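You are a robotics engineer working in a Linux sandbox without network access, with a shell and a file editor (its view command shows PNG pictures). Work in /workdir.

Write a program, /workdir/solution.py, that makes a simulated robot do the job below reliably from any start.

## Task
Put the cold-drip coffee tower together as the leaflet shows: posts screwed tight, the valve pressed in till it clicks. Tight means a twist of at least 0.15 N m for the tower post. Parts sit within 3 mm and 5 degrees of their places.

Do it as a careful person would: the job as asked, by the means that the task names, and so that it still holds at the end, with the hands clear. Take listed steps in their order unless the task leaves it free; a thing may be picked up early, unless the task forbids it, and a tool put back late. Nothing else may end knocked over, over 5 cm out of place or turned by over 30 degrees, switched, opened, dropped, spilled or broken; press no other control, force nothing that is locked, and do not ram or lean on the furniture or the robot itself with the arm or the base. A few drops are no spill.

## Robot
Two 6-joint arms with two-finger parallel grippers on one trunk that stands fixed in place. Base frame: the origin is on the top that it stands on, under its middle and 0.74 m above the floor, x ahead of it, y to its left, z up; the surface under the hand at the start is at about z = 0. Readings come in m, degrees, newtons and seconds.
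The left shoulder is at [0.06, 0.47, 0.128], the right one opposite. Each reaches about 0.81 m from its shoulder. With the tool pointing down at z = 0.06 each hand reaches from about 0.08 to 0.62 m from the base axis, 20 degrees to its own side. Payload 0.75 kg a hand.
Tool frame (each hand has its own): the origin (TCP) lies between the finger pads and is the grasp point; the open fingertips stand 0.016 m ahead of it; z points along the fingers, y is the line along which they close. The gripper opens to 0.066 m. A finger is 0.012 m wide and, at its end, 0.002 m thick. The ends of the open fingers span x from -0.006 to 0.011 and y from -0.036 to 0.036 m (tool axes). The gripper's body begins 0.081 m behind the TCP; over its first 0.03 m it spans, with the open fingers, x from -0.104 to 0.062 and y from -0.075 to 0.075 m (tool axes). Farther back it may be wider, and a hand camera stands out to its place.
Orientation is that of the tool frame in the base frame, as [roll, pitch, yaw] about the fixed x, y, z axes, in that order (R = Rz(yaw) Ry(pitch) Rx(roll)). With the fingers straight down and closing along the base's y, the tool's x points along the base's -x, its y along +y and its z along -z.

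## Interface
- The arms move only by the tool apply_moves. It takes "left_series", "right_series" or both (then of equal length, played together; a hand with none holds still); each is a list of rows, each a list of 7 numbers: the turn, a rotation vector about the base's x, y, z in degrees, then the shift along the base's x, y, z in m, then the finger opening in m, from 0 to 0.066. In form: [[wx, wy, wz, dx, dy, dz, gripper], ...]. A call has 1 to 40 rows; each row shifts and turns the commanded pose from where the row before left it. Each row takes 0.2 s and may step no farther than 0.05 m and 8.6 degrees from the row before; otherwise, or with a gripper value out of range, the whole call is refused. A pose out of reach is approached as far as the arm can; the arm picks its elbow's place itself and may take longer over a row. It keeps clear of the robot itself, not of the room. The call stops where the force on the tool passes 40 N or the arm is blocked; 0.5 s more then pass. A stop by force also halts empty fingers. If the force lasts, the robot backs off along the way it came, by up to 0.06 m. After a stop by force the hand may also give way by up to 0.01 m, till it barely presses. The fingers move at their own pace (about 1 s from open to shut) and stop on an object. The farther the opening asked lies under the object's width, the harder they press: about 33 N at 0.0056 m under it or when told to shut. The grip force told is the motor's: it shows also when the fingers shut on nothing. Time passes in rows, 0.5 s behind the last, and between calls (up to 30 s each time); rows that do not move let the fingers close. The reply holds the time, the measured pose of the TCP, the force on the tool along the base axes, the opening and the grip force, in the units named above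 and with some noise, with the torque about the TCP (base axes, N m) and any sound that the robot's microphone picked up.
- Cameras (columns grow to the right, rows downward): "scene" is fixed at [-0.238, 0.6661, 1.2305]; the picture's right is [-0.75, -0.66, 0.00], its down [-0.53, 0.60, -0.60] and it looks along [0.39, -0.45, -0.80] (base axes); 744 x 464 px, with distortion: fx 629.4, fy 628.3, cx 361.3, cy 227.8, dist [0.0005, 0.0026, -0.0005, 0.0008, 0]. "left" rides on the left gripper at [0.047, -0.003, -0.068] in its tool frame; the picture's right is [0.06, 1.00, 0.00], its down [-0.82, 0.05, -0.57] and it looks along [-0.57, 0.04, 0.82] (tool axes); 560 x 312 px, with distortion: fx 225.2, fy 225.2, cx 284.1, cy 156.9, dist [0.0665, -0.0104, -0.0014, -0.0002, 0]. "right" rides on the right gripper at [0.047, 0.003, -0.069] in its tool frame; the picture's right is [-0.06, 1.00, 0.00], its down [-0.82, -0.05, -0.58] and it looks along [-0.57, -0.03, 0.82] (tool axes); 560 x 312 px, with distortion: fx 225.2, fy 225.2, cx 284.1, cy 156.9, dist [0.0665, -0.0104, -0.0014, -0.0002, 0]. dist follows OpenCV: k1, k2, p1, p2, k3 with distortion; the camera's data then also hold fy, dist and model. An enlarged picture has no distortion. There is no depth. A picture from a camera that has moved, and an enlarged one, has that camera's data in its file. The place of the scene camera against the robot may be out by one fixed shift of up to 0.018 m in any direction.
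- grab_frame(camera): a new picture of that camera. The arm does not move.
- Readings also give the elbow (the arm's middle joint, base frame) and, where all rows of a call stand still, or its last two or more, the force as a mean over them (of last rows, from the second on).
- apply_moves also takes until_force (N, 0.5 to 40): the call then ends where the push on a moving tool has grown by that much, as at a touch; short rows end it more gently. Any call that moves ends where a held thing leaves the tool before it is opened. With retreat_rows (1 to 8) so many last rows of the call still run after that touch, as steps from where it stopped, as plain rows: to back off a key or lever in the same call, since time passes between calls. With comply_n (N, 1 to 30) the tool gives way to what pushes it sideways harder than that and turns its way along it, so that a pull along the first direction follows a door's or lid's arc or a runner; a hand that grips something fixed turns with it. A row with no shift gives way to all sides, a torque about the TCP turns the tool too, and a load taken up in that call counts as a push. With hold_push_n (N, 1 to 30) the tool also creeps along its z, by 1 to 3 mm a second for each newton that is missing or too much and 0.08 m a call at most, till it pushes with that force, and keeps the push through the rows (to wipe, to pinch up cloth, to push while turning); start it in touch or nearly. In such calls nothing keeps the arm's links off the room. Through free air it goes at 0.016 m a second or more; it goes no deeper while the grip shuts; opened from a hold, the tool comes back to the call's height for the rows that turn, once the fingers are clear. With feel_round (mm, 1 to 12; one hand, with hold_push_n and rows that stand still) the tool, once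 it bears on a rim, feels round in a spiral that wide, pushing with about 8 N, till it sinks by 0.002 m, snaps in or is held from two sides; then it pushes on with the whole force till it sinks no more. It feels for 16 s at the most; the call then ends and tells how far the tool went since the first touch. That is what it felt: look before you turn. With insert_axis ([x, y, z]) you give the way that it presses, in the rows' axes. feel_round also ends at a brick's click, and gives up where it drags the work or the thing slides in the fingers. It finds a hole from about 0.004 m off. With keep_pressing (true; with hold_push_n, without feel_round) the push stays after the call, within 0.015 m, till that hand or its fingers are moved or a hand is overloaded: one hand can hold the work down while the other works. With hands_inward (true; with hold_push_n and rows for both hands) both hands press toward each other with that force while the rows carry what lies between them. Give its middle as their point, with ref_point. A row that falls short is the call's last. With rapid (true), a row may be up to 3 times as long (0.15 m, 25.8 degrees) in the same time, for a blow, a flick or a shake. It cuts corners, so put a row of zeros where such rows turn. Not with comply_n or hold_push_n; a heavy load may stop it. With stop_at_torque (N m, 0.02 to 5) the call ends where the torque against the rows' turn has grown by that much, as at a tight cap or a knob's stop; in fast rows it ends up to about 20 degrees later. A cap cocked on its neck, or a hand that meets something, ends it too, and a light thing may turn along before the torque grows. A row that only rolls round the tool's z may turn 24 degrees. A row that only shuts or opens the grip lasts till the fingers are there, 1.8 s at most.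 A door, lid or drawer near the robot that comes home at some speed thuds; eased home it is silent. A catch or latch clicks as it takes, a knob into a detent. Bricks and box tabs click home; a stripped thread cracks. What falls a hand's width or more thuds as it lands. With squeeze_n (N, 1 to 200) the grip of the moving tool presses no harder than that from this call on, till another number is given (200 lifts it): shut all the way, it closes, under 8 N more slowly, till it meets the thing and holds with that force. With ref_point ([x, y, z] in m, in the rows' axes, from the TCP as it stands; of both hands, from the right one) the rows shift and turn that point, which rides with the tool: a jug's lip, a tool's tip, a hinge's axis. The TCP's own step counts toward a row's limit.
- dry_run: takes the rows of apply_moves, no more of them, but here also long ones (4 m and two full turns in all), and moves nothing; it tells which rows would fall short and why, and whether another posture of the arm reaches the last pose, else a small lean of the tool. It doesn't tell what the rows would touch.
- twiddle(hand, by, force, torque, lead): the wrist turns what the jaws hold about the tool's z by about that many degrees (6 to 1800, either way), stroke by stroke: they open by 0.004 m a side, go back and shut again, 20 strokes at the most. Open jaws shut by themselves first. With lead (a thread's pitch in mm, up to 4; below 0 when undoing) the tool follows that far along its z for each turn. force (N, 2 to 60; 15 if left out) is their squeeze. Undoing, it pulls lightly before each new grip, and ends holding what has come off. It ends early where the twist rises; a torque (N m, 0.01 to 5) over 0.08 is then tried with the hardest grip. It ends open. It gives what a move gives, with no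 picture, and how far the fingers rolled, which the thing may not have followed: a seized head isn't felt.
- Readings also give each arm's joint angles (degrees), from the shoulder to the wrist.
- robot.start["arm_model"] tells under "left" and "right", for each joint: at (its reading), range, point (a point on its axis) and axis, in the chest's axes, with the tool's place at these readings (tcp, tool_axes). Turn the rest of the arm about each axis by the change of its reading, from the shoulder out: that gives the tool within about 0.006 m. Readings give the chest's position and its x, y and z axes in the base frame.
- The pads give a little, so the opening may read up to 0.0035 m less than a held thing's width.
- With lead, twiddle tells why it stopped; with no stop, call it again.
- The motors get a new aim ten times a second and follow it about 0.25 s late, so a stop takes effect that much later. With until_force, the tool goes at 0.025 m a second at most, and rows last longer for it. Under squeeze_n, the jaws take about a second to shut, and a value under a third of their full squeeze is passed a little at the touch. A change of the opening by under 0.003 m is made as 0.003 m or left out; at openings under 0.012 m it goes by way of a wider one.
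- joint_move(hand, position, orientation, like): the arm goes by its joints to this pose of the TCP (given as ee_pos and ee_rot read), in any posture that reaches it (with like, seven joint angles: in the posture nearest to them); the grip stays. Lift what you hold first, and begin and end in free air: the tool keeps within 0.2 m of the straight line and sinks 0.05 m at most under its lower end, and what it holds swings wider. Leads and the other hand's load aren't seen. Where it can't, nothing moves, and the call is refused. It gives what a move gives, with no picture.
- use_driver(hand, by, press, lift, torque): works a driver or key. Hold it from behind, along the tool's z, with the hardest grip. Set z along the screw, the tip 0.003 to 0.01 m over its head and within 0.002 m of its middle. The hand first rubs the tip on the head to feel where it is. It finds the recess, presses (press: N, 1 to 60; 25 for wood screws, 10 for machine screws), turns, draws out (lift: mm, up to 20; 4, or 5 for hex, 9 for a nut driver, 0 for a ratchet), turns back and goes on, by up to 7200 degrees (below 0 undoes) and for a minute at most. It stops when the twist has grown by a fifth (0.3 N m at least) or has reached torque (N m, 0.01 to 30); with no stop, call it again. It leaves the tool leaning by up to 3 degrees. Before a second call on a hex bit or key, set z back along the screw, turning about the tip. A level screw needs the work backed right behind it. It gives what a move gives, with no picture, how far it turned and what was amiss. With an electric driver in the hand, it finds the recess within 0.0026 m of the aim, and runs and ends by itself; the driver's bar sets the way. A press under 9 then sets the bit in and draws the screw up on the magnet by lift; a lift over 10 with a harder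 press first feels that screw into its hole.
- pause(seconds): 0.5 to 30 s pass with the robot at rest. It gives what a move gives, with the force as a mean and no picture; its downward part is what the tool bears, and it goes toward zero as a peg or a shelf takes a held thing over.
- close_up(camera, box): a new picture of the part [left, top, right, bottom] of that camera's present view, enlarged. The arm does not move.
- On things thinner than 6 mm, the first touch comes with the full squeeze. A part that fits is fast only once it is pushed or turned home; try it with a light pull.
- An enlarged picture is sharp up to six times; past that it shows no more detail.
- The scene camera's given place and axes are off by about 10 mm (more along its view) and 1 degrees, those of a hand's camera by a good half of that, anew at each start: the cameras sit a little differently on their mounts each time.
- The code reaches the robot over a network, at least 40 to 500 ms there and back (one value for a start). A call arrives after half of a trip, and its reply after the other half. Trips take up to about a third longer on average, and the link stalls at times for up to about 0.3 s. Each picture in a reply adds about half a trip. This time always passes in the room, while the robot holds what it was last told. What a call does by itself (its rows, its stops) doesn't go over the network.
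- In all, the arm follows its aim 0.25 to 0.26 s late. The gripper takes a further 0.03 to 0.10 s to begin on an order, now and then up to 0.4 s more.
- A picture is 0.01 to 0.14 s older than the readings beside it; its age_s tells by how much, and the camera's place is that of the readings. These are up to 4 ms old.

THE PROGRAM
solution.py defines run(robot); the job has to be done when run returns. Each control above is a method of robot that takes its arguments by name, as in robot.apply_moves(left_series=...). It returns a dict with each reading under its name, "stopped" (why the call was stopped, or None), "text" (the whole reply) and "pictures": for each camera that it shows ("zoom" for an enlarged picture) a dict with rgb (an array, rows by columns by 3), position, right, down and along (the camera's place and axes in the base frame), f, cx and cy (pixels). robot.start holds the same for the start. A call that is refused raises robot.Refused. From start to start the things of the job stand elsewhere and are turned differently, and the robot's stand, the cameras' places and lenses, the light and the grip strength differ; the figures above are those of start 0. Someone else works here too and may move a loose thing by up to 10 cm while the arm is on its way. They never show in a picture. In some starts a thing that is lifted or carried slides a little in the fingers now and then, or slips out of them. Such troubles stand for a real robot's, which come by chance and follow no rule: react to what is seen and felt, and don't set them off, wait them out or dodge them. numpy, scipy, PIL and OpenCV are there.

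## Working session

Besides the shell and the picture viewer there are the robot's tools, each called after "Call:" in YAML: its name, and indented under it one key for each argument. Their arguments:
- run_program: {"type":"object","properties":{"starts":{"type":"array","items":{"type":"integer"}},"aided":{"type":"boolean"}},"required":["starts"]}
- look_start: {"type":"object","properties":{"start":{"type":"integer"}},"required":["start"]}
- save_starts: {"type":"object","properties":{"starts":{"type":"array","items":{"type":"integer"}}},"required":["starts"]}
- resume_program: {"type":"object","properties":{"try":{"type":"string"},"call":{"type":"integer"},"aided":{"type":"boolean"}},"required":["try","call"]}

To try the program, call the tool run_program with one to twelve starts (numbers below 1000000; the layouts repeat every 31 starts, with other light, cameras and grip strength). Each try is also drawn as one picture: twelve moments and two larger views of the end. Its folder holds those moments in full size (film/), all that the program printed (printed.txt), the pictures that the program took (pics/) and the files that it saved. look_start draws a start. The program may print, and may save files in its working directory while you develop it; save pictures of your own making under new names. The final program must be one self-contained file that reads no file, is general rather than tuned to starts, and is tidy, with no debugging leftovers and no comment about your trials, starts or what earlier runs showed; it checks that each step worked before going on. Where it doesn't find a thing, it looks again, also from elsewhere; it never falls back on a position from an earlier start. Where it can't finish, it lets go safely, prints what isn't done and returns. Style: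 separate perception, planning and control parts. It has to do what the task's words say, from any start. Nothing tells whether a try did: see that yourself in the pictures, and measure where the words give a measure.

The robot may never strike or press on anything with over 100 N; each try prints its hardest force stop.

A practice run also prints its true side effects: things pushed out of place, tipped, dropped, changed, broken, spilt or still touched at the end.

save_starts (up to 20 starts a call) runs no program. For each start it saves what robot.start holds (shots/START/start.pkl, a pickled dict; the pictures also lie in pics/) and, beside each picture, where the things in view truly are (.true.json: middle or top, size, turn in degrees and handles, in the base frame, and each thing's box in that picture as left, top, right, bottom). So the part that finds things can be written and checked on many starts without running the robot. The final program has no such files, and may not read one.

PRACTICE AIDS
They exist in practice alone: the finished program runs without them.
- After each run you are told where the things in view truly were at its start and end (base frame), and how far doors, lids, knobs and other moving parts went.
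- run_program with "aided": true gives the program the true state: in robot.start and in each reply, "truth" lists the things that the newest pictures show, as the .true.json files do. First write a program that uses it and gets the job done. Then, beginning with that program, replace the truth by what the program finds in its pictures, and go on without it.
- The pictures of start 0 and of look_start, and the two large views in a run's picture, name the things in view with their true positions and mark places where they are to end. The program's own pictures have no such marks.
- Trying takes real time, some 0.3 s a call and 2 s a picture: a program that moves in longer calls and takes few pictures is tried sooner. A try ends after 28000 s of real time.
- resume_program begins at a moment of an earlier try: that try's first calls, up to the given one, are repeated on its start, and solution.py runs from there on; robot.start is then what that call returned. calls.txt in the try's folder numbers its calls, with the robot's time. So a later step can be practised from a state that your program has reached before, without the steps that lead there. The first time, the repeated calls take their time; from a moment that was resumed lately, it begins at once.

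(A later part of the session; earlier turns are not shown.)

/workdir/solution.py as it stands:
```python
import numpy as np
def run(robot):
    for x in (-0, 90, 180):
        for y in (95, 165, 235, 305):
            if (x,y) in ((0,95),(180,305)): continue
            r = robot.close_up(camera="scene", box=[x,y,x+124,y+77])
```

View /workdir/tmp/leaflet.png

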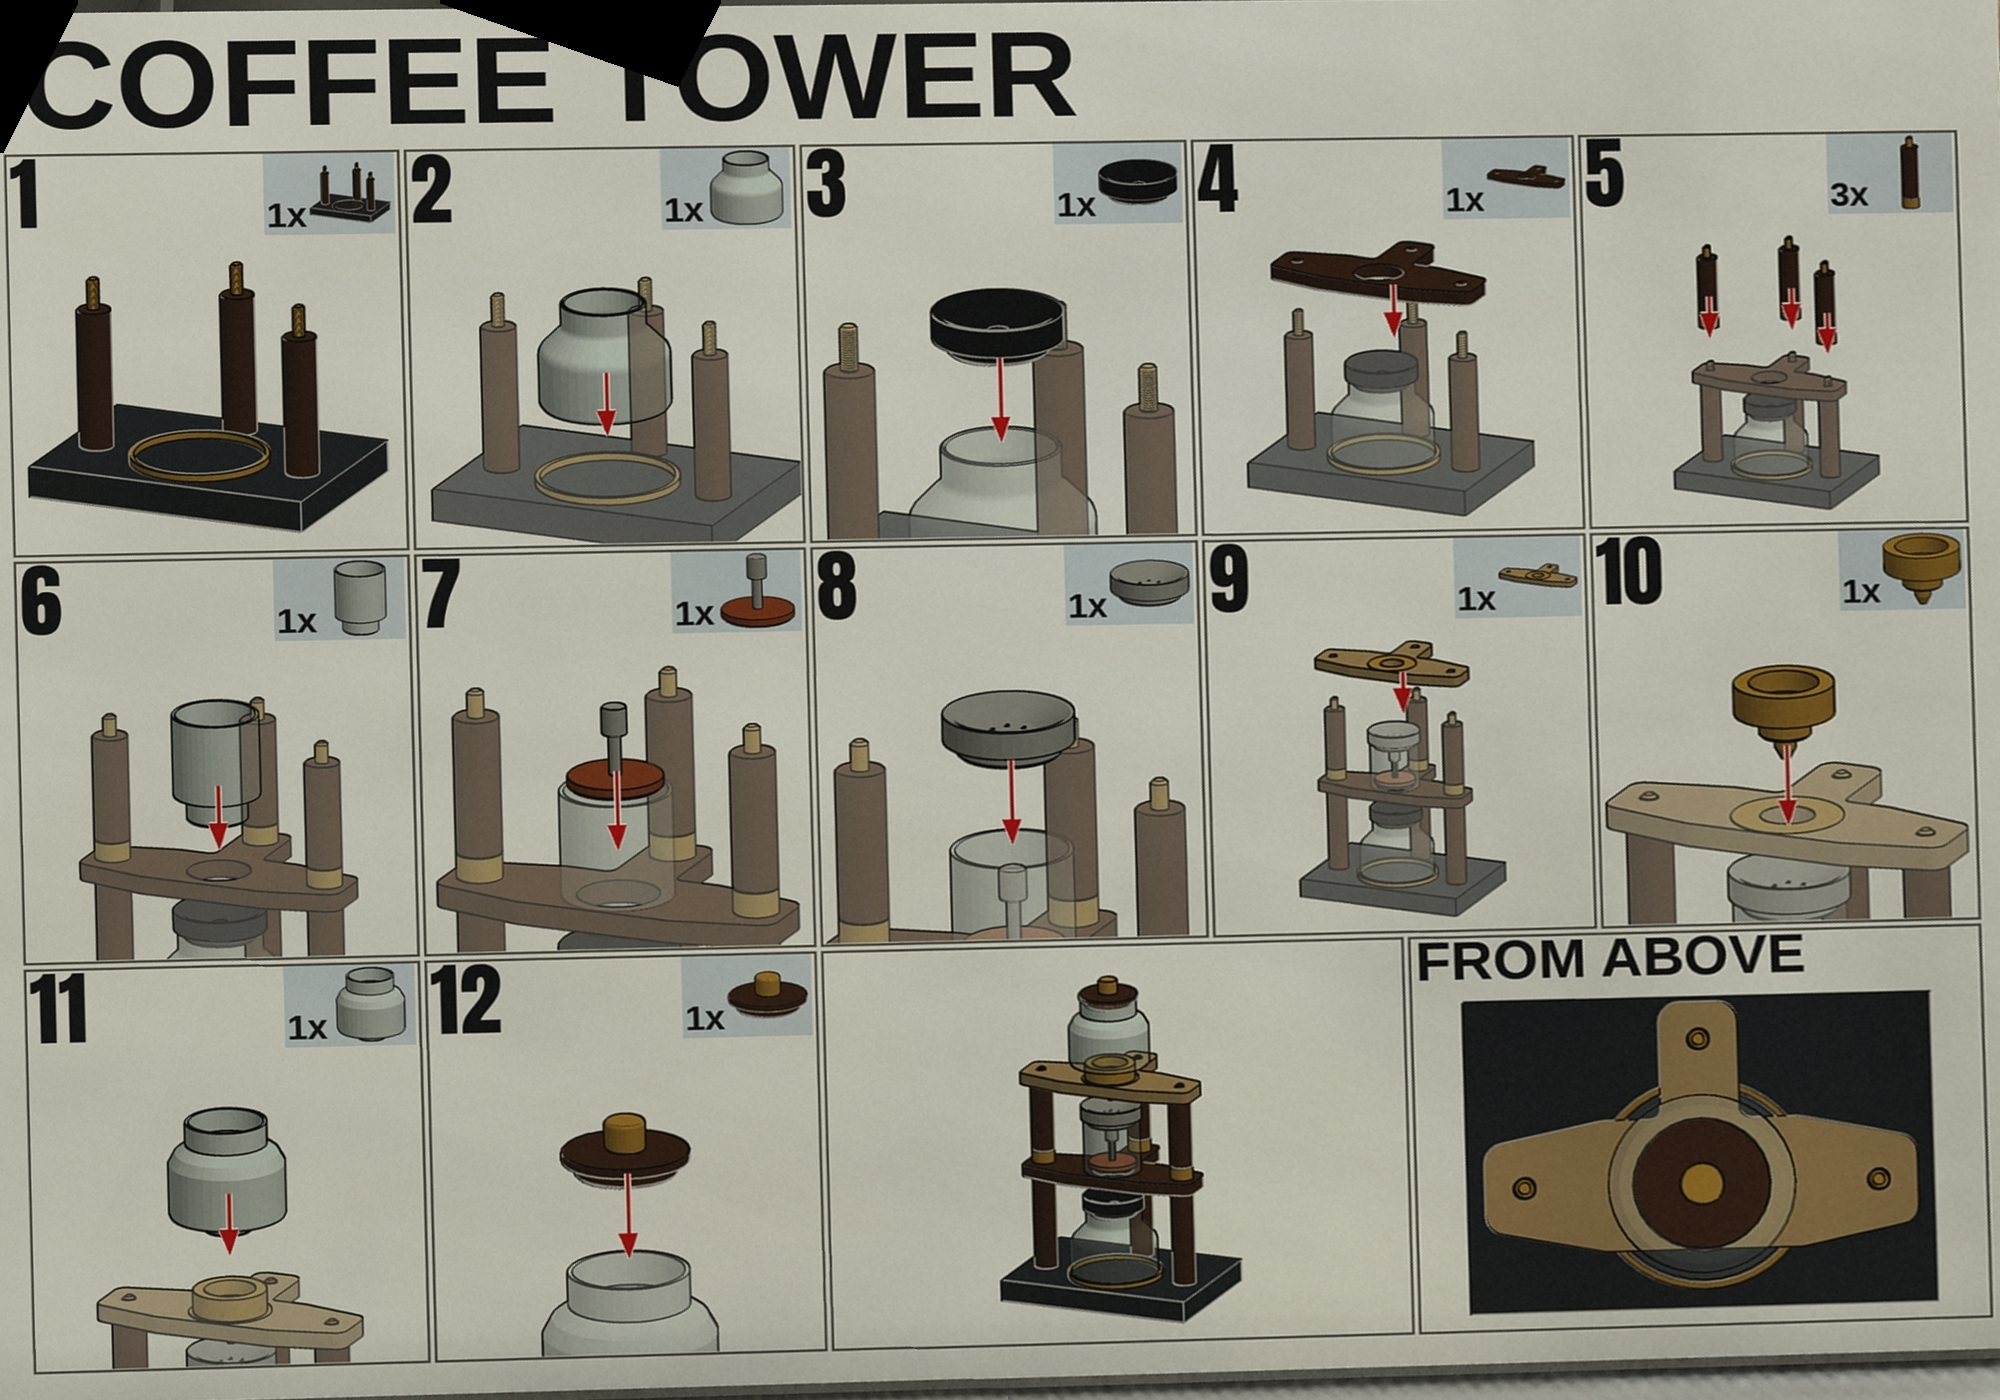

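```bash
mkdir -p /workdir/dev; cd /workdir; cat > dev/lib0.py <<'EOF'
import numpy as np, pickle, time
from scipy.spatial.transform import Rotation as Rot
SIDE={'left':-1.0,'right':1.0}
def rx(a):
    c,s=np.cos(a),np.sin(a); return np.array([[1,0,0],[0,c,-s],[0,s,c]])
def ry(a):
    c,s=np.cos(a),np.sin(a); return np.array([[c,0,s],[0,1,0],[-s,0,c]])
def rz(a):
    c,s=np.cos(a),np.sin(a); return np.array([[c,-s,0],[s,c,0],[0,0,1]])
LINK_TO_TOOL=np.array([[0,0,1.],[0,1,0],[-1,0,0]])
def shoulder(h): return np.array([0.06,-0.47*SIDE[h],0.128])
def fk(h,q):
    s=SIDE[h]; q=np.radians(q)
    R1=rz(s*q[0]); e=shoulder(h)+R1@ry(q[1])@np.array([0.05955,0,0.3])
    R3=R1@ry(q[1]+q[3]-np.pi/2); w=e+R3@np.array([0.3,0,0])
    R=R3@rx(s*q[4])@ry(q[5])@rx(s*q[6])@LINK_TO_TOOL
    return w+R[:,2]*0.1997,R
def pose(r,h):
    return np.array(r[h+'_ee_pos']),Rot.from_euler('xyz',r[h+'_ee_rot'],degrees=True).as_matrix()
def down(yaw=0,tilt=0,az=None):
    az=yaw if az is None else az
    return rz(np.radians(az))@ry(-np.radians(tilt))@rz(np.radians(yaw-az))@np.diag([-1.,1,-1])
class Bot:
    def __init__(s,robot):
        s.robot=robot; s.r=robot.start; s.cmd={h:pose(s.r,h) for h in SIDE}; s.grip={h:s.r[h+'_gripper_width'] for h in SIDE}; s.log=[]
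    def rec(s,tag,r):
        s.r=r; s.log.append((tag,{k:v for k,v in r.items()},{h:(s.cmd[h][0].copy(),s.cmd[h][1].copy()) for h in SIDE})); return r
    def rows(s,h,p,R,step=0.035,turn=7,grip=None,still=0):
        p0,R0=s.cmd[h]; d=np.array(p)-p0; w=np.degrees(Rot.from_matrix(R@R0.T).as_rotvec())
        n=max(1,int(np.ceil(max(np.linalg.norm(d)/step,np.linalg.norm(w)/turn))))
        if grip is not None: s.grip[h]=grip
        return [[*(w/n),*(d/n),s.grip[h]]]*n+[[0,0,0,0,0,0,s.grip[h]]]*still
    def go(s,h,p=None,R=None,step=0.035,turn=7,grip=None,still=0,tag='go',**kw):
        p=s.cmd[h][0] if p is None else np.array(p,float); R=s.cmd[h][1] if R is None else R
        rows=s.rows(h,p,R,step,turn,grip,still)
        rows=[[float(x) for x in r] for r in rows]
        s.cmd[h]=(p,R)
        for i in range(0,len(rows),40):
            r=s.rec(tag,s.robot.apply_moves(**{h+'_series':rows[i:i+40]},**kw))
            if r['stopped'] or 'reach' in r['text']: print('STOP',tag,r['stopped'],[l for l in r['text'].split('\n') if 'reach' in l]); break
        return r
    def err(s,h):
        p,R=pose(s.r,h); return np.round((p-s.cmd[h][0])*1000,1),np.round(np.degrees(Rot.from_matrix(R@s.cmd[h][1].T).as_rotvec()),2)
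    def show(s,h,tag=''):
        print(tag,s.r['clock'],'p',s.r[h+'_ee_pos'],'err',*s.err(h),'F',s.r[h+'_force'],'T',s.r[h+'_ft_torque'],'q',s.r[h+'_joint angles'],'w',s.r[h+'_gripper_width'],s.r[h+'_grasp_force'])
    def extra(s):
        return [l for l in s.r['text'].split('\n') if not l.startswith(('left_','right_','chest','clock'))]
    def frame(s,cam,tag='frame'):
        r=s.robot.grab_frame(camera=cam); s.log.append((tag,dict(r),dict(s.cmd))); return r
    def zoom(s,cam,box,tag='zoom'):
        r=s.robot.close_up(camera=cam,box=[int(b) for b in box]); s.log.append((tag,dict(r),dict(s.cmd))); return r
    def save(s,name='log.pkl'):
        pickle.dump(s.log,open(name,'wb'))
EOF
cat > dev/e1.py <<'EOF'
def run(robot):
    b=Bot(robot); h='right'
    print(fk(h,b.r[h+'_joint angles']),pose(b.r,h))
    print(fk('left',b.r['left_joint angles']),pose(b.r,'left'))
    for i in range(3): b.go(h); b.show(h,'zero')
    b.go(h,[0.3,-0.25,0.2],down(30)); b.show(h,'move')
    print(b.r['text']); print(b.r['pictures'].keys())
    for i in range(3): b.go(h); b.show(h,'zero')
    for ax in range(3):
        for sg in (1,-1):
            for i in range(8):
                d=np.zeros(3); d[ax]=0.001*sg
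                b.go(h,b.cmd[h][0]+d); b.show(h,f'ax{ax} {sg}')
    r=b.frame(h); print(r.keys()); print(r['text'])
    r=b.zoom(h,[200,100,293,152]); print(r.keys()); print(r['text']); print({k:(v if k!='rgb' else v.shape) for k,v in r['pictures']['zoom'].items()})
    b.save()
EOF
cat dev/lib0.py dev/e1.py > solution.py
```

```text
(no output)
```

Call:
run_program:
  starts: [0]
  aided: true

```text
start 0: the program ran to its end; ended at 54 s after 57 calls; force stops 0; side effects: none; picture: runs/004_start0/film.png
truly, at the start (base frame, m): coffee tower base middle [0.187, -0.078, 0.073], turned 87.0 degrees; coffee carafe middle [0.338, 0.053, 0.036], turned 118.0 degrees; carafe funnel middle [0.009, 0.15, 0.01], turned -9.0 degrees; dark tower shelf middle [0.23, 0.29, 0.018], turned -90.0 degrees; pale tower shelf middle [0.368, 0.373, 0.015], turned 77.0 degrees; grounds cup middle [0.511, -0.364, 0.037], turned -118.0 degrees; filter stone middle [0.259, -0.37, 0.022], turned -27.0 degrees; sprinkler dish middle [0.423, -0.497, 0.01], turned -168.0 degrees; water flask middle [0.219, -0.476, 0.04], turned -95.0 degrees; flask lid middle [0.509, -0.139, 0.014], turned 76.0 degrees; tower post middle [0.105, -0.206, 0.05], turned -84.0 degrees; tower post middle [0.284, -0.24, 0.05], turned -70.0 degrees; tower post middle [0.164, -0.241, 0.05], turned -111.0 degrees; drip valve middle [0.403, -0.062, 0.02], turned 23.0 degrees; leaflet middle [0.556, 0.289, 0.133], turned -91.0 degrees
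truly, at the end (base frame, m): coffee tower base middle [0.187, -0.078, 0.073], turned 87.0 degrees; coffee carafe middle [0.338, 0.053, 0.036], turned 118.0 degrees; carafe funnel middle [0.009, 0.15, 0.01], turned -9.0 degrees; dark tower shelf middle [0.23, 0.29, 0.018], turned -90.0 degrees; pale tower shelf middle [0.368, 0.373, 0.015], turned 77.0 degrees; grounds cup middle [0.511, -0.364, 0.037], turned -118.0 degrees; filter stone middle [0.259, -0.37, 0.022], turned -27.0 degrees; sprinkler dish middle [0.423, -0.497, 0.01], turned -168.0 degrees; water flask middle [0.219, -0.476, 0.04], turned -95.0 degrees; flask lid middle [0.509, -0.139, 0.014], turned 76.0 degrees; tower post middle [0.105, -0.206, 0.05], turned -84.0 degrees; tower post middle [0.284, -0.24, 0.05], turned -70.0 degrees; tower post middle [0.164, -0.241, 0.05], turned -111.0 degrees; drip valve middle [0.403, -0.062, 0.02], turned 23.0 degrees; leaflet middle [0.556, 0.289, 0.133], turned -91.0 degrees
] T [0.1, -0.1, 0.01] q [42.5, -5.9, 0.0, 102.2, 0.2, 84.4, 12.5] w 0.066 0.0
ax2 1 43.8 p [0.2985, -0.2507, 0.1999] err [-1.5 -0.7 -6.1] [-0.4   0.69  0.  ] F [-1.3, -0.9, -3.9] T [0.09, -0.04, -0.03] q [42.5, -5.9, 0.0, 102.1, 0.2, 84.5, 12.5] w 0.066 0.0
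ax2 1 44.7 p [0.2983, -0.2506, 0.2008] err [-1.7 -0.6 -6.2] [-0.4   0.69  0.  ] F [0.1, -0.4, -3.8] T [0.13, -0.06, 0.04] q [42.5, -5.9, 0.0, 102.0, 0.2, 84.7, 12.5] w 0.066 0.2
ax2 1 45.8 p [0.298, -0.2508, 0.2017] err [-2.  -0.8 -6.3] [-0.45  0.78  0.  ] F [-1.5, -1.2, -3.4] T [0.12, -0.07, 0.0] q [42.5, -5.9, 0.0, 101.9, 0.2, 85.0, 12.5] w 0.066 0.1
ax2 -1 46.8 p [0.2982, -0.2507, 0.2021] err [-1.8 -0.7 -4.9] [-0.4   0.69  0.  ] F [-1.7, 0.2, -2.3] T [0.01, 0.02, -0.01] q [42.5, -5.9, 0.0, 101.8, 0.2, 85.0, 12.5] w 0.066 0.0
ax2 -1 47.7 p [0.2988, -0.2501, 0.2022] err [-1.2 -0.1 -3.8] [-0.35  0.61  0.  ] F [2.5, 1.5, -0.4] T [-0.09, 0.1, 0.02] q [42.5, -5.9, 0.0, 101.8, 0.2, 84.9, 12.5] w 0.066 0.1
ax2 -1 48.6 p [0.2993, -0.2498, 0.2022] err [-0.7  0.2 -2.8] [-0.16  0.48 -0.  ] F [1.8, 2.4, 1.2] T [-0.13, 0.11, -0.02] q [42.5, -5.9, 0.0, 101.8, 0.2, 84.7, 12.4] w 0.066 0.0
ax2 -1 49.6 p [0.2996, -0.2496, 0.2023] err [-0.4  0.4 -1.7] [-0.06  0.31 -0.  ] F [4.4, 3.1, 2.4] T [-0.08, 0.13, 0.02] q [42.5, -6.0, 0.0, 101.8, 0.2, 84.4, 12.4] w 0.066 0.0
ax2 -1 50.5 p [0.2995, -0.2497, 0.2022] err [-0.5  0.3 -0.8] [-0.06  0.31 -0.  ] F [3.2, 3.3, 2.2] T [-0.13, 0.12, -0.02] q [42.5, -6.0, 0.0, 101.9, 0.2, 84.4, 12.4] w 0.066 0.1
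ax2 -1 51.5 p [0.2999, -0.2492, 0.202] err [-0.1  0.8  0. ] [ 0.04  0.14 -0.  ] F [3.1, 2.7, 3.1] T [-0.13, 0.11, -0.01] q [42.5, -6.0, 0.0, 101.9, 0.2, 84.2, 12.4] w 0.066 0.1
ax2 -1 52.5 p [0.2999, -0.2494, 0.2005] err [-0.1  0.6 -0.5] [ 0.04  0.14 -0.  ] F [2.6, 4.2, 2.0] T [-0.12, 0.12, -0.06] q [42.5, -6.0, 0.0, 102.2, 0.2, 84.0, 12.4] w 0.066 0.1
ax2 -1 53.5 p [0.3, -0.2494, 0.2003] err [0.  0.6 0.3] [ 0.04  0.14 -0.  ] F [1.8, 2.3, 1.6] T [-0.09, 0.13, -0.01] q [42.5, -6.0, 0.0, 102.2, 0.2, 83.9, 12.4] w 0.066 0.0
dict_keys(['stopped', 'text', 'taken', 'truth', 'pictures'])
taken
dict_keys(['stopped', 'text', '6.02 times; it has an f, cx and cy of its own', 'truth', 'pictures'])
6.02 times; it has an f, cx and cy of its own
{'position': array([ 0.257 , -0.2709,  0.2686]), 'right': array([-0.4454,  0.8953,  0.0021]), 'down': array([0.7333, 0.3635, 0.5745]), 'along': array([ 0.5136,  0.2574, -0.8185]), 'f': 1355.9, 'cx': 504.0, 'cy': 340.9, 'age_s': 0.029, 'rgb': (312, 560, 3)}
```

```bash
cd /workdir; ls runs/004*; cut -c1-210 runs/004*/printed.txt
```

```text
calls.txt
film
film.png
log.pkl
pics
printed.txt
solution.py
(array([ 0.31055916, -0.28050359,  0.27786402]), array([[-0.99995094, -0.00178115, -0.00974408],
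       [-0.00170938,  0.99997138, -0.00736939],
       [ 0.00975693, -0.00735237, -0.99992537]])) (array([ 0.3105, -0.2803,  0.278 ]), array([[-0.9999604 , -0.00180621, -0.00871412],
       [-0.00174526,  0.999974  , -0.00699648],
       [ 0.00872654, -0.00698099, -0.99993755]]))
(array([0.28907744, 0.02617059, 0.22853077]), array([[-0.99998272,  0.00177572, -0.00560332],
       [ 0.00171481,  0.9999396 ,  0.01085624],
       [ 0.00562226,  0.01084644, -0.99992537]])) (array([0.2889, 0.0266, 0.2287]), array([[-0.99998477,  0.00180006, -0.00521739],
       [ 0.0017453 ,  0.99994355,  0.01048091],
       [ 0.00523596,  0.01047164, -0.99993146]]))
zero 0.9 p [0.3105, -0.2803, 0.278] err [0. 0. 0.] [0. 0. 0.] F [-0.1, -0.3, 0.0] T [-0.02, 0.0, 0.01] q [37.1, -7.5, 0.0, 89.0, 0.0, 99.2, 37.0] w 0.066 0.1
zero 1.8 p [0.3105, -0.2803, 0.2781] err [0.  0.  0.1] [0. 0. 0.] F [-0.8, 0.0, 0.0] T [-0.04, -0.03, -0.03] q [37.1, -7.5, 0.0, 89.0, 0.0, 99.2, 37.0] w 0.066 0.2
zero 2.8 p [0.3105, -0.2803, 0.2781] err [0.  0.  0.1] [0. 0. 0.] F [-0.2, 0.3, -0.5] T [-0.05, 0.02, 0.0] q [37.1, -7.5, 0.0, 89.0, 0.0, 99.2, 37.0] w 0.066 0.1
move 4.5 p [0.2993, -0.2507, 0.2058] err [-0.7 -0.7  5.8] [ 0.69 -0.41 -0.4 ] F [0.6, 0.0, 2.7] T [-0.05, 0.12, 0.02] q [42.3, -6.9, 0.0, 102.1, 0.3, 84.0, 12.7] w 0.066 0.1
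clock: 4.5
left_ee_pos: [0.2889, 0.0262, 0.2281]
left_ee_rot: [179.4, -0.4, 179.9]
left_force: [2.2, -3.7, 2.4]
left_ft_torque: [0.12, 0.05, 0.01]
left_gripper_width: 0.066
left_grasp_force: 0.0
left_joint angles: [62.7, 32.8, 0.0, 41.7, 0.1, 106.2, 62.6]
left_elbow: [0.158, 0.2812, 0.3481]
right_ee_pos: [0.2993, -0.2507, 0.2058]
right_ee_rot: [179.6, 0.7, -150.4]
right_force: [0.6, 0.0, 2.7]
right_ft_torque: [-0.05, 0.12, 0.02]
right_gripper_width: 0.066
right_grasp_force: 0.1
right_joint angles: [42.3, -6.9, 0.0, 102.1, 0.3, 84.0, 12.7]
right_elbow: [0.077, -0.454, 0.4328]
right joints allow a turn about the tool's z of: [160.0, -180.0]
chest position: [0.0, -0.0, 0.1281]
chest axes: [[1.0, 0.0, 0.0], [0.0, 1.0, 0.0], [0.0, 0.0, 1.0]]
dict_keys([])
zero 5.5 p [0.2992, -0.2502, 0.2053] err [-0.8 -0.2  5.3] [ 0.75 -0.49 -0.3 ] F [0.7, 0.5, 3.0] T [-0.07, 0.12, -0.03] q [42.4, -6.9, 0.0, 102.2, 0.2, 83.9, 12.6] w 0.066 0.1
zero 6.4 p [0.2991, -0.2502, 0.205] err [-0.9 -0.2  5. ] [ 0.7  -0.41 -0.3 ] F [0.7, 0.7, 3.5] T [-0.03, 0.1, 0.01] q [42.4, -6.9, 0.0, 102.2, 0.2, 83.9, 12.6] w 0.066 0.0
zero 7.3 p [0.299, -0.2503, 0.2048] err [-1.  -0.3  4.8] [ 0.7  -0.41 -0.3 ] F [0.6, -0.1, 1.6] T [-0.07, 0.1, 0.0] q [42.4, -6.8, 0.0, 102.3, 0.2, 83.9, 12.6] w 0.066 0.2
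ax0 1 8.3 p [0.2993, -0.2504, 0.2042] err [-1.7 -0.4  4.2] [ 0.7  -0.41 -0.2 ] F [-0.4, -0.8, 2.4] T [-0.04, 0.08, 0.0] q [42.4, -6.8, 0.0, 102.3, 0.2, 83.8, 12.6] w 0.066 0.0
ax0 1 9.3 p [0.2992, -0.2499, 0.2032] err [-2.8  0.1  3.2] [ 0.51 -0.28  0.  ] F [-1.5, -1.3, -0.1] T [-0.01, 0.06, -0.02] q [42.4, -6.6, 0.0, 102.3, 0.2, 83.8, 12.4] w 0.066 0.1
ax0 1 10.2 p [0.3, -0.2507, 0.2029] err [-3.  -0.7  2.9] [ 0.46 -0.2   0.  ] F [-2.5, -0.5, 0.3] T [-0.02, 0.07, 0.0] q [42.3, -6.5, 0.0, 102.3, 0.2, 83.8, 12.2] w 0.066 0.0
ax0 1 11.2 p [0.3012, -0.2513, 0.2019] err [-2.8 -1.3  1.9] [ 0.41 -0.11  0.  ] F [-2.9, -2.0, -1.4] T [-0.04, 0.05, -0.01] q [42.1, -6.3, 0.0, 102.3, 0.2, 83.8, 12.1] w 0.066 0.1
ax0 1 12.1 p [0.3019, -0.252, 0.2017] err [-3.1 -2.   1.7] [ 0.36 -0.02 -0.1 ] F [-3.5, -2.2, -0.9] T [-0.04, 0.08, -0.03] q [41.9, -6.3, 0.0, 102.3, 0.2, 83.8, 11.9] w 0.066 0.1
ax0 1 13.1 p [0.3027, -0.2514, 0.2012] err [-3.3 -1.4  1.2] [ 0.36 -0.02 -0.1 ] F [-4.3, -3.7, -3.1] T [0.07, 0.0, 0.0] q [41.9, -6.1, 0.0, 102.1, 0.2, 83.8, 11.9] w 0.066 0.0
ax0 1 14.0 p [0.3036, -0.2516, 0.2007] err [-3.4 -1.6  0.7] [ 0.22  0.01 -0.1 ] F [-3.4, -3.3, -2.2] T [0.01, 0.04, -0.03] q [41.7, -5.9, 0.0, 102.0, 0.2, 83.8, 11.7] w 0.066 0.0
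ax0 1 15.0 p [0.3041, -0.2516, 0.2004] err [-3.9 -1.6  0.4] [ 0.17  0.1  -0.1 ] F [-4.1, -3.3, -2.2] T [-0.01, 0.05, 0.0] q [41.7, -5.8, 0.0, 102.0, 0.2, 83.8, 11.7] w 0.066 0.1
ax0 -1 16.0 p [0.3045, -0.2518, 0.2006] err [-2.5 -1.8  0.6] [ 0.22  0.01 -0.1 ] F [-2.4, -2.2, -0.9] T [-0.02, 0.15, 0.03] q [41.6, -5.8, 0.0, 101.9, 0.2, 83.8, 11.7] w 0.066 0.0
ax0 -1 16.9 p [0.3046, -0.2517, 0.2007] err [-1.4 -1.7  0.7] [ 0.22  0.01 -0.1 ] F [-1.5, -0.5, -0.2] T [-0.04, 0.08, -0.01] q [41.6, -5.8, 0.0, 101.9, 0.2, 83.7, 11.7] w 0.066 0.0
ax0 -1 17.9 p [0.3045, -0.2515, 0.2006] err [-0.5 -1.5  0.6] [0.22 0.01 0.  ] F [1.0, -0.8, 0.5] T [-0.03, 0.12, 0.03] q [41.7, -5.8, 0.0, 101.9, 0.2, 83.7, 11.7] w 0.066 0.1
ax0 -1 18.8 p [0.3042, -0.2513, 0.2005] err [ 0.2 -1.3  0.5] [0.22 0.01 0.  ] F [1.6, 0.7, 1.7] T [-0.06, 0.06, 0.02] q [41.7, -5.8, 0.0, 101.9, 0.2, 83.7, 11.7] w 0.066 0.1
ax0 -1 19.8 p [0.3029, -0.2504, 0.2003] err [-0.1 -0.4  0.3] [ 0.17  0.1  -0.  ] F [2.7, 1.4, 2.8] T [-0.06, 0.09, 0.02] q [42.0, -5.8, 0.0, 102.0, 0.2, 83.7, 11.9] w 0.066 0.0
ax0 -1 20.7 p [0.3024, -0.2501, 0.2002] err [ 0.4 -0.1  0.2] [ 0.17  0.1  -0.  ] F [3.1, 2.4, 1.9] T [-0.02, 0.06, 0.02] q [42.1, -5.8, 0.0, 102.1, 0.2, 83.7, 12.0] w 0.066 0.1
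ax0 -1 21.7 p [0.3019, -0.2498, 0.1998] err [ 0.9  0.2 -0.2] [0.17 0.1  0.1 ] F [2.3, 2.4, 2.1] T [-0.04, 0.09, 0.01] q [42.2, -5.8, 0.0, 102.1, 0.2, 83.7, 12.1] w 0.066 0.2
ax0 -1 22.6 p [0.3009, -0.2498, 0.1988] err [ 0.9  0.2 -1.2] [0.07 0.27 0.1 ] F [4.0, 2.9, 3.3] T [-0.02, 0.07, -0.03] q [42.3, -5.8, 0.0, 102.3, 0.2, 83.7, 12.2] w 0.066 0.1
ax1 1 23.6 p [0.2999, -0.2487, 0.1988] err [-0.1  0.3 -1.2] [0.07 0.27 0.1 ] F [2.3, 0.4, 1.2] T [-0.01, 0.06, 0.0] q [42.6, -5.8, 0.0, 102.3, 0.2, 83.7, 12.4] w 0.066 0.0
ax1 1 24.5 p [0.2996, -0.2483, 0.1988] err [-0.4 -0.3 -1.2] [-0.01  0.22  0.1 ] F [1.0, 0.0, 0.5] T [-0.04, 0.08, -0.01] q [42.7, -5.8, 0.0, 102.3, 0.2, 83.7, 12.5] w 0.066 0.0
ax1 1 25.4 p [0.2993, -0.2481, 0.1986] err [-0.7 -1.1 -1.4] [-0.01  0.22  0.1 ] F [-0.6, 0.3, 0.4] T [-0.03, 0.04, 0.02] q [42.7, -5.8, 0.0, 102.3, 0.2, 83.7, 12.6] w 0.066 0.1
ax1 1 26.4 p [0.2989, -0.2476, 0.1987] err [-1.1 -1.6 -1.3] [0.07 0.27 0.1 ] F [-1.1, -1.1, -0.6] T [0.01, 0.04, -0.01] q [42.8, -5.8, 0.0, 102.3, 0.2, 83.7, 12.7] w 0.066 0.0
ax1 1 27.4 p [0.2985, -0.2472, 0.199] err [-1.5 -2.2 -1. ] [0.12 0.19 0.1 ] F [-0.4, -2.4, -1.1] T [0.03, 0.03, -0.02] q [42.9, -5.8, 0.0, 102.3, 0.2, 83.7, 12.8] w 0.066 0.2
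ax1 1 28.3 p [0.2982, -0.2467, 0.1992] err [-1.8 -2.7 -0.8] [0.12 0.19 0.1 ] F [-2.5, -3.2, -3.3] T [0.03, -0.03, 0.03] q [43.0, -5.8, 0.0, 102.3, 0.2, 83.7, 12.9] w 0.066 0.0
ax1 1 29.3 p [0.2976, -0.2455, 0.1995] err [-2.4 -2.5 -0.5] [ 0.12  0.19 -0.  ] F [-2.7, -2.2, -2.2] T [-0.04, 0.1, 0.01] q [43.3, -5.8, 0.0, 102.2, 0.2, 83.7, 13.2] w 0.066 0.1
ax1 1 30.2 p [0.2977, -0.2452, 0.1999] err [-2.3 -3.2 -0.1] [ 0.17  0.1  -0.  ] F [-3.0, -4.2, -3.0] T [-0.01, 0.04, 0.02] q [43.3, -5.8, 0.0, 102.1, 0.2, 83.7, 13.2] w 0.066 0.1
ax1 -1 31.2 p [0.2978, -0.245, 0.2] err [-2.2 -2.   0. ] [0.22 0.01 0.  ] F [-2.8, -2.3, -2.6] T [0.01, 0.0, 0.02] q [43.3, -5.8, 0.0, 102.1, 0.2, 83.7, 13.2] w 0.066 0.0
ax1 -1 32.1 p [0.2979, -0.2448, 0.2001] err [-2.1 -0.8  0.1] [0.22 0.01 0.  ] F [-0.7, -2.1, -1.5] T [0.04, -0.02, 0.04] q [43.3, -5.8, 0.0, 102.0, 0.2, 83.7, 13.2] w 0.066 0.0
ax1 -1 33.1 p [0.2984, -0.2455, 0.2002] err [-1.6 -0.5  0.2] [ 0.22  0.01 -0.1 ] F [-0.9, 0.0, -0.5] T [0.04, -0.01, -0.01] q [43.1, -5.8, 0.0, 102.0, 0.2, 83.7, 13.1] w 0.066 0.1
ax1 -1 34.0 p [0.2996, -0.2462, 0.2001] err [-0.4 -0.2  0.1] [0.22 0.01 0.  ] F [1.3, 1.8, 1.6] T [-0.09, 0.1, -0.01] q [42.9, -5.8, 0.0, 102.0, 0.2, 83.7, 12.9] w 0.066 0.0
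ax1 -1 35.0 p [0.2996, -0.2463, 0.1999] err [-0.4  0.7 -0.1] [0.22 0.01 0.  ] F [0.9, 2.0, 1.3] T [-0.06, 0.09, -0.01] q [42.9, -5.8, 0.0, 102.0, 0.2, 83.7, 12.9] w 0.066 0.0
ax1 -1 35.9 p [0.3002, -0.2472, 0.2] err [0.2 0.8 0. ] [0.22 0.01 0.  ] F [2.1, 2.7, 1.3] T [0.0, 0.0, 0.0] q [42.8, -5.8, 0.0, 102.1, 0.2, 83.6, 12.7] w 0.066 0.1
ax1 -1 36.8 p [0.3001, -0.2474, 0.1999] err [ 0.1  1.6 -0.1] [ 0.17  0.1  -0.  ] F [1.7, 3.7, 1.1] T [-0.02, 0.04, -0.01] q [42.7, -5.8, 0.0, 102.1, 0.2, 83.6, 12.7] w 0.066 0.1
ax1 -1 37.8 p [0.3002, -0.2487, 0.1989] err [ 0.2  1.3 -1.1] [ 0.04  0.14 -0.  ] F [2.6, 3.0, 1.9] T [-0.01, 0.11, -0.03] q [42.6, -5.8, 0.0, 102.3, 0.2, 83.6, 12.5] w 0.066 0.1
ax2 1 38.8 p [0.3, -0.2489, 0.1988] err [ 0.   1.1 -2.2] [-0.01  0.22 -0.  ] F [1.5, 1.8, 0.1] T [0.08, -0.13, -0.05] q [42.6, -5.8, 0.0, 102.3, 0.2, 83.7, 12.5] w 0.066 0.0
ax2 1 39.8 p [0.2999, -0.2492, 0.1989] err [-0.1  0.8 -3.1] [-0.01  0.22 -0.  ] F [1.1, 1.3, -0.3] T [0.1, -0.09, -0.01] q [42.6, -5.8, 0.0, 102.3, 0.2, 83.8, 12.5] w 0.066 0.1
ax2 1 40.8 p [0.2993, -0.2496, 0.1988] err [-0.7  0.4 -4.2] [-0.11  0.4  -0.  ] F [1.6, 2.3, -1.5] T [0.1, -0.08, -0.01] q [42.5, -5.8, 0.0, 102.3, 0.2, 83.9, 12.5] w 0.066 0.1
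ax2 1 41.8 p [0.2988, -0.2501, 0.199] err [-1.2 -0.1 -5. ] [-0.3   0.52  0.  ] F [-1.0, 0.1, -2.2] T [0.1, -0.11, -0.01] q [42.5, -5.8, 0.0, 102.3, 0.2, 84.2, 12.5] w 0.066 0.0
ax2 1 42.8 p [0.2987, -0.2506, 0.1995] err [-1.3 -0.6 -5.5] [-0.35  0.61  0.  ] F [-1.6, -2.0, -2.9] T [0.1, -0.1, 0.01] q [42.5, -5.9, 0.0, 102.2, 0.2, 84.4, 12.5] w 0.066 0.0
ax2 1 43.8 p [0.2985, -0.2507, 0.1999] err [-1.5 -0.7 -6.1] [-0.4   0.69  0.  ] F [-1.3, -0.9, -3.9] T [0.09, -0.04, -0.03] q [42.5, -5.9, 0.0, 102.1, 0.2, 84.5, 12.5] w 0.066 0.0
ax2 1 44.7 p [0.2983, -0.2506, 0.2008] err [-1.7 -0.6 -6.2] [-0.4   0.69  0.  ] F [0.1, -0.4, -3.8] T [0.13, -0.06, 0.04] q [42.5, -5.9, 0.0, 102.0, 0.2, 84.7, 12.5] w 0.066 0.2
ax2 1 45.8 p [0.298, -0.2508, 0.2017] err [-2.  -0.8 -6.3] [-0.45  0.78  0.  ] F [-1.5, -1.2, -3.4] T [0.12, -0.07, 0.0] q [42.5, -5.9, 0.0, 101.9, 0.2, 85.0, 12.5] w 0.066 0.1
ax2 -1 46.8 p [0.2982, -0.2507, 0.2021] err [-1.8 -0.7 -4.9] [-0.4   0.69  0.  ] F [-1.7, 0.2, -2.3] T [0.01, 0.02, -0.01] q [42.5, -5.9, 0.0, 101.8, 0.2, 85.0, 12.5] w 0.066 0.0
ax2 -1 47.7 p [0.2988, -0.2501, 0.2022] err [-1.2 -0.1 -3.8] [-0.35  0.61  0.  ] F [2.5, 1.5, -0.4] T [-0.09, 0.1, 0.02] q [42.5, -5.9, 0.0, 101.8, 0.2, 84.9, 12.5] w 0.066 0.1
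ax2 -1 48.6 p [0.2993, -0.2498, 0.2022] err [-0.7  0.2 -2.8] [-0.16  0.48 -0.  ] F [1.8, 2.4, 1.2] T [-0.13, 0.11, -0.02] q [42.5, -5.9, 0.0, 101.8, 0.2, 84.7, 12.4] w 0.066 0.0
ax2 -1 49.6 p [0.2996, -0.2496, 0.2023] err [-0.4  0.4 -1.7] [-0.06  0.31 -0.  ] F [4.4, 3.1, 2.4] T [-0.08, 0.13, 0.02] q [42.5, -6.0, 0.0, 101.8, 0.2, 84.4, 12.4] w 0.066 0.0
ax2 -1 50.5 p [0.2995, -0.2497, 0.2022] err [-0.5  0.3 -0.8] [-0.06  0.31 -0.  ] F [3.2, 3.3, 2.2] T [-0.13, 0.12, -0.02] q [42.5, -6.0, 0.0, 101.9, 0.2, 84.4, 12.4] w 0.066 0.1
ax2 -1 51.5 p [0.2999, -0.2492, 0.202] err [-0.1  0.8  0. ] [ 0.04  0.14 -0.  ] F [3.1, 2.7, 3.1] T [-0.13, 0.11, -0.01] q [42.5, -6.0, 0.0, 101.9, 0.2, 84.2, 12.4] w 0.066 0.1
ax2 -1 52.5 p [0.2999, -0.2494, 0.2005] err [-0.1  0.6 -0.5] [ 0.04  0.14 -0.  ] F [2.6, 4.2, 2.0] T [-0.12, 0.12, -0.06] q [42.5, -6.0, 0.0, 102.2, 0.2, 84.0, 12.4] w 0.066 0.1
ax2 -1 53.5 p [0.3, -0.2494, 0.2003] err [0.  0.6 0.3] [ 0.04  0.14 -0.  ] F [1.8, 2.3, 1.6] T [-0.09, 0.13, -0.01] q [42.5, -6.0, 0.0, 102.2, 0.2, 83.9, 12.4] w 0.066 0.0
dict_keys(['stopped', 'text', 'taken', 'truth', 'pictures'])
taken
dict_keys(['stopped', 'text', '6.02 times; it has an f, cx and cy of its own', 'truth', 'pictures'])
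6.02 times; it has an f, cx and cy of its own
{'position': array([ 0.257 , -0.2709,  0.2686]), 'right': array([-0.4454,  0.8953,  0.0021]), 'down': array([0.7333, 0.3635, 0.5745]), 'along': array([ 0.5136,  0.2574, -0.8185]), 'f': 1355.9, 'cx': 504.0, 'cy'
```

```bash
cd /workdir; cat >> dev/lib0.py <<'EOF'
LIM=np.array([[-175,175],[-104,70],[0,0],[2,178],[-175,175],[-105,126],[-175,175.]])
def ik(h,p,R,margin=0):
    s=SIDE[h]; w=np.array(p)-R[:,2]*0.1997-shoulder(h)
    az=np.arctan2(w[1],w[0]); r=np.hypot(w[0],w[1]); d=np.hypot(r,w[2]); a=np.hypot(0.3,0.05955); b=0.3
    if d>=a+b: return None
    up=np.arctan2(r,w[2])-np.arccos((a*a+d*d-b*b)/(2*a*d))
    bend=np.pi-np.arccos((a*a+b*b-d*d)/(2*a*b))
    q2=up-np.arctan2(0.05955,0.3); q4=up+bend-q2
    M=(rz(az)@ry(q2+q4-np.pi/2)).T@R@LINK_TO_TOOL.T
    q6=np.arccos(np.clip(M[0,0],-1,1)); q5=np.arctan2(M[1,0],-M[2,0]); q7=np.arctan2(M[0,1],M[0,2])
    q=np.degrees([s*az,q2,0,q4,s*q5,q6,s*q7])
    m=np.array([1,1,0,1,1,1,1])*margin
    return q if np.all(q>=LIM[:,0]+m) and np.all(q<=LIM[:,1]-m) else None
def proj(c,P):
    P=np.atleast_2d(P)-c['position']; x=P@c['right']; y=P@c['down']; z=P@c['along']; x=x/z; y=y/z
    if 'dist' in c:
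        k1,k2,p1,p2,k3=c['dist']; r2=x*x+y*y; g=1+k1*r2+k2*r2*r2
        x,y=x*g+2*p1*x*y+p2*(r2+2*x*x),y*g+p1*(r2+2*y*y)+2*p2*x*y
    return np.stack([c['cx']+c['f']*x,c['cy']+c.get('fy',c['f'])*y],1)
def look(h,target,elev,dist,az=None,off=10):
    t=np.array(target); v=t-shoulder(h); az=np.degrees(np.arctan2(v[1],v[0])) if az is None else az
    R=down(az,90-elev-35+off)
    e=np.radians(elev); a=np.radians(az)
    c=t-dist*np.array([np.cos(e)*np.cos(a),np.cos(e)*np.sin(a),-np.sin(e)])
    return c-R@np.array([0.047,0,-0.068]),R
EOF
cat > dev/e2.py <<'EOF'
def run(robot):
    b=Bot(robot)
    T={}
    for t in robot.start['truth']: T[t['name']]=t
    print(T.keys())
    b.go('left',[0.3,0.3,0.25],down(-30))
    def views(h,name,specs):
        t=T[name]
        for elev,dist,az in specs:
            p,R=look(h,t['centre'],elev,dist,az)
            if ik(h,p,R,2) is None: print('no ik',name,elev); continue
            if np.linalg.norm((p-b.cmd[h][0])[:2])>0.1 and min(p[2],b.cmd[h][0][2])<0.2:
                b.go(h,[*b.cmd[h][0][:2],0.21]); b.go(h,[*p[:2],0.21],R)
            b.go(h,p,R,still=2)
            c=b.frame(h,name)['pictures'][h]
            u=proj(c,t['centre'])[0]; s=max(np.linalg.norm(t['size'])/dist*225*0.55+10,26)
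            b.zoom(h,[max(0,u[0]-s*1.8),max(0,u[1]-s),min(560,u[0]+s*1.8),min(312,u[1]+s)],name)
    views('left','pale tower shelf',[(85,0.22,None),(60,0.22,None)])
    views('left','dark tower shelf',[(85,0.22,None),(60,0.22,-60)])
    views('left','carafe funnel',[(75,0.18,None),(35,0.25,None)])
    views('left','coffee carafe',[(75,0.22,None),(35,0.25,None),(20,0.25,None)])
    views('left','drip valve',[(60,0.22,None),(35,0.25,-70)])
    views('left','coffee tower base',[(65,0.27,None),(45,0.3,None),(25,0.3,None)])
    b.go('left',[0.25,0.3,0.25],down(-30))
    views('right','grounds cup',[(75,0.2,None),(35,0.25,None),(20,0.27,None)])
    views('right','sprinkler dish',[(75,0.18,None),(40,0.22,None)])
    views('right','flask lid',[(70,0.18,None),(35,0.25,None)])
    views('right','water flask',[(80,0.22,None)])
    views('right','filter stone',[(80,0.22,None),(60,0.22,None)])
    views('right','coffee tower base',[(75,0.27,None),(50,0.27,None)])
    b.save()
EOF
cat dev/lib0.py dev/e2.py > solution.py; python3 -c "
import pickle
exec(open('solution.py').read())
d=pickle.load(open('shots/0/start.pkl','rb'))
for h in SIDE: print(ik(h,*pose(d,h)), d[h+'_joint angles'])
L=pickle.load(open('runs/004_start0/log.pkl','rb'))
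print(L[-2][1]['truth'][:2])
"
```

```text
[ 6.26994099e+01  3.27155244e+01  0.00000000e+00  4.17863830e+01
 -1.01962477e-02  1.06168839e+02  6.25950570e+01] [62.7, 32.9, 0.0, 41.5, 0.0, 106.3, 62.6]
[ 3.71475711e+01 -7.52133077e+00  0.00000000e+00  8.89960267e+01
 -1.82569375e-02  9.91653592e+01  3.70430184e+01] [37.1, -7.5, 0.0, 89.0, 0.0, 99.2, 37.0]
[{'name': 'coffee tower base', 'centre': [0.187, -0.078, 0.073], 'size': [0.19, 0.133, 0.146], 'yaw': 87.0, 'tilt': 0, 'foot_top_z': [0.0, 0.146]}, {'name': 'coffee carafe', 'centre': [0.338, 0.053, 0.036], 'size': [0.082, 0.082, 0.072], 'yaw': 118.0, 'tilt': 0, 'foot_top_z': [0.0, 0.072]}]
```

Call:
run_program:
  starts: [0]
  aided: true

```text
start 0: the program ran to its end; ended at 125 s after 112 calls; force stops 0; side effects: none; picture: runs/005_start0/film.png
truly, at the start (base frame, m): coffee tower base middle [0.187, -0.078, 0.073], turned 87.0 degrees; coffee carafe middle [0.338, 0.053, 0.036], turned 118.0 degrees; carafe funnel middle [0.009, 0.15, 0.01], turned -9.0 degrees; dark tower shelf middle [0.23, 0.29, 0.018], turned -90.0 degrees; pale tower shelf middle [0.368, 0.373, 0.015], turned 77.0 degrees; grounds cup middle [0.511, -0.364, 0.037], turned -118.0 degrees; filter stone middle [0.259, -0.37, 0.022], turned -27.0 degrees; sprinkler dish middle [0.423, -0.497, 0.01], turned -168.0 degrees; water flask middle [0.219, -0.476, 0.04], turned -95.0 degrees; flask lid middle [0.509, -0.139, 0.014], turned 76.0 degrees; tower post middle [0.105, -0.206, 0.05], turned -84.0 degrees; tower post middle [0.284, -0.24, 0.05], turned -70.0 degrees; tower post middle [0.164, -0.241, 0.05], turned -111.0 degrees; drip valve middle [0.403, -0.062, 0.02], turned 23.0 degrees; leaflet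 middle [0.556, 0.289, 0.133], turned -91.0 degrees
truly, at the end (base frame, m): coffee tower base middle [0.187, -0.078, 0.073], turned 87.0 degrees; coffee carafe middle [0.338, 0.053, 0.036], turned 118.0 degrees; carafe funnel middle [0.009, 0.15, 0.01], turned -9.0 degrees; dark tower shelf middle [0.23, 0.29, 0.018], turned -90.0 degrees; pale tower shelf middle [0.368, 0.373, 0.015], turned 77.0 degrees; grounds cup middle [0.511, -0.364, 0.037], turned -118.0 degrees; filter stone middle [0.259, -0.37, 0.022], turned -27.0 degrees; sprinkler dish middle [0.423, -0.497, 0.01], turned -168.0 degrees; water flask middle [0.219, -0.476, 0.04], turned -95.0 degrees; flask lid middle [0.509, -0.139, 0.014], turned 76.0 degrees; tower post middle [0.105, -0.206, 0.05], turned -84.0 degrees; tower post middle [0.284, -0.24, 0.05], turned -70.0 degrees; tower post middle [0.164, -0.241, 0.05], turned -111.0 degrees; drip valve middle [0.403, -0.062, 0.02], turned 23.0 degrees; leaflet middle [0.556, 0.289, 0.133], turned -91.0 degrees
dict_keys(['coffee tower base', 'coffee carafe', 'carafe funnel', 'dark tower shelf', 'pale tower shelf', 'grounds cup', 'filter stone', 'sprinkler dish', 'water flask', 'flask lid', 'tower post', 'drip valve', 'leaflet'])
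STOP go None ['left hand out of reach, approached as far as the arm can: row 7 (row 7: the arm is stretched; short by 0.016 m and 3.0 degrees)']
STOP go None ['right hand out of reach, approached as far as the arm can: row 11 (row 11: the arm is stretched; short by 0.014 m and 2.0 degrees)']
```

```bash
cd /workdir; cut -c1-210 runs/005*/printed.txt; cat > dev/sheet.py <<'EOF'
import sys,cv2,numpy as np,glob
def sheet(files,out,cols=3,w=None):
    ims=[]
    for f in files:
        im=cv2.imread(f) if isinstance(f,str) else f
        if w: im=cv2.resize(im,(w,int(im.shape[0]*w/im.shape[1])),interpolation=cv2.INTER_AREA if w<im.shape[1] else cv2.INTER_CUBIC)
        im=im.copy()
        if isinstance(f,str): cv2.putText(im,f.split('/')[-1][:-4],(3,14),0,0.5,(255,0,255),1)
        ims.append(im)
    H=max(i.shape[0] for i in ims); W=max(i.shape[1] for i in ims)
    rows=(len(ims)+cols-1)//cols
    o=np.zeros((rows*H,cols*W,3),np.uint8)
    for k,im in enumerate(ims): o[k//cols*H:k//cols*H+im.shape[0],k%cols*W:k%cols*W+im.shape[1]]=im
    cv2.imwrite(out,o)
if __name__=='__main__':
    sheet(sys.argv[4:],sys.argv[1],int(sys.argv[2]),int(sys.argv[3]))
EOF
Z=($(ls runs/005*/pics/*zoom.png)); echo ${#Z[@]}; python3 dev/sheet.py tmp/a.png 3 0 ${Z[@]:0:12};  python3 dev/sheet.py tmp/b.png 3 0 ${Z[@]:12:15}
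```

```text
dict_keys(['coffee tower base', 'coffee carafe', 'carafe funnel', 'dark tower shelf', 'pale tower shelf', 'grounds cup', 'filter stone', 'sprinkler dish', 'water flask', 'flask lid', 'tower post', 'drip valve',
STOP go None ['left hand out of reach, approached as far as the arm can: row 7 (row 7: the arm is stretched; short by 0.016 m and 3.0 degrees)']
STOP go None ['right hand out of reach, approached as far as the arm can: row 11 (row 11: the arm is stretched; short by 0.014 m and 2.0 degrees)']
26
```

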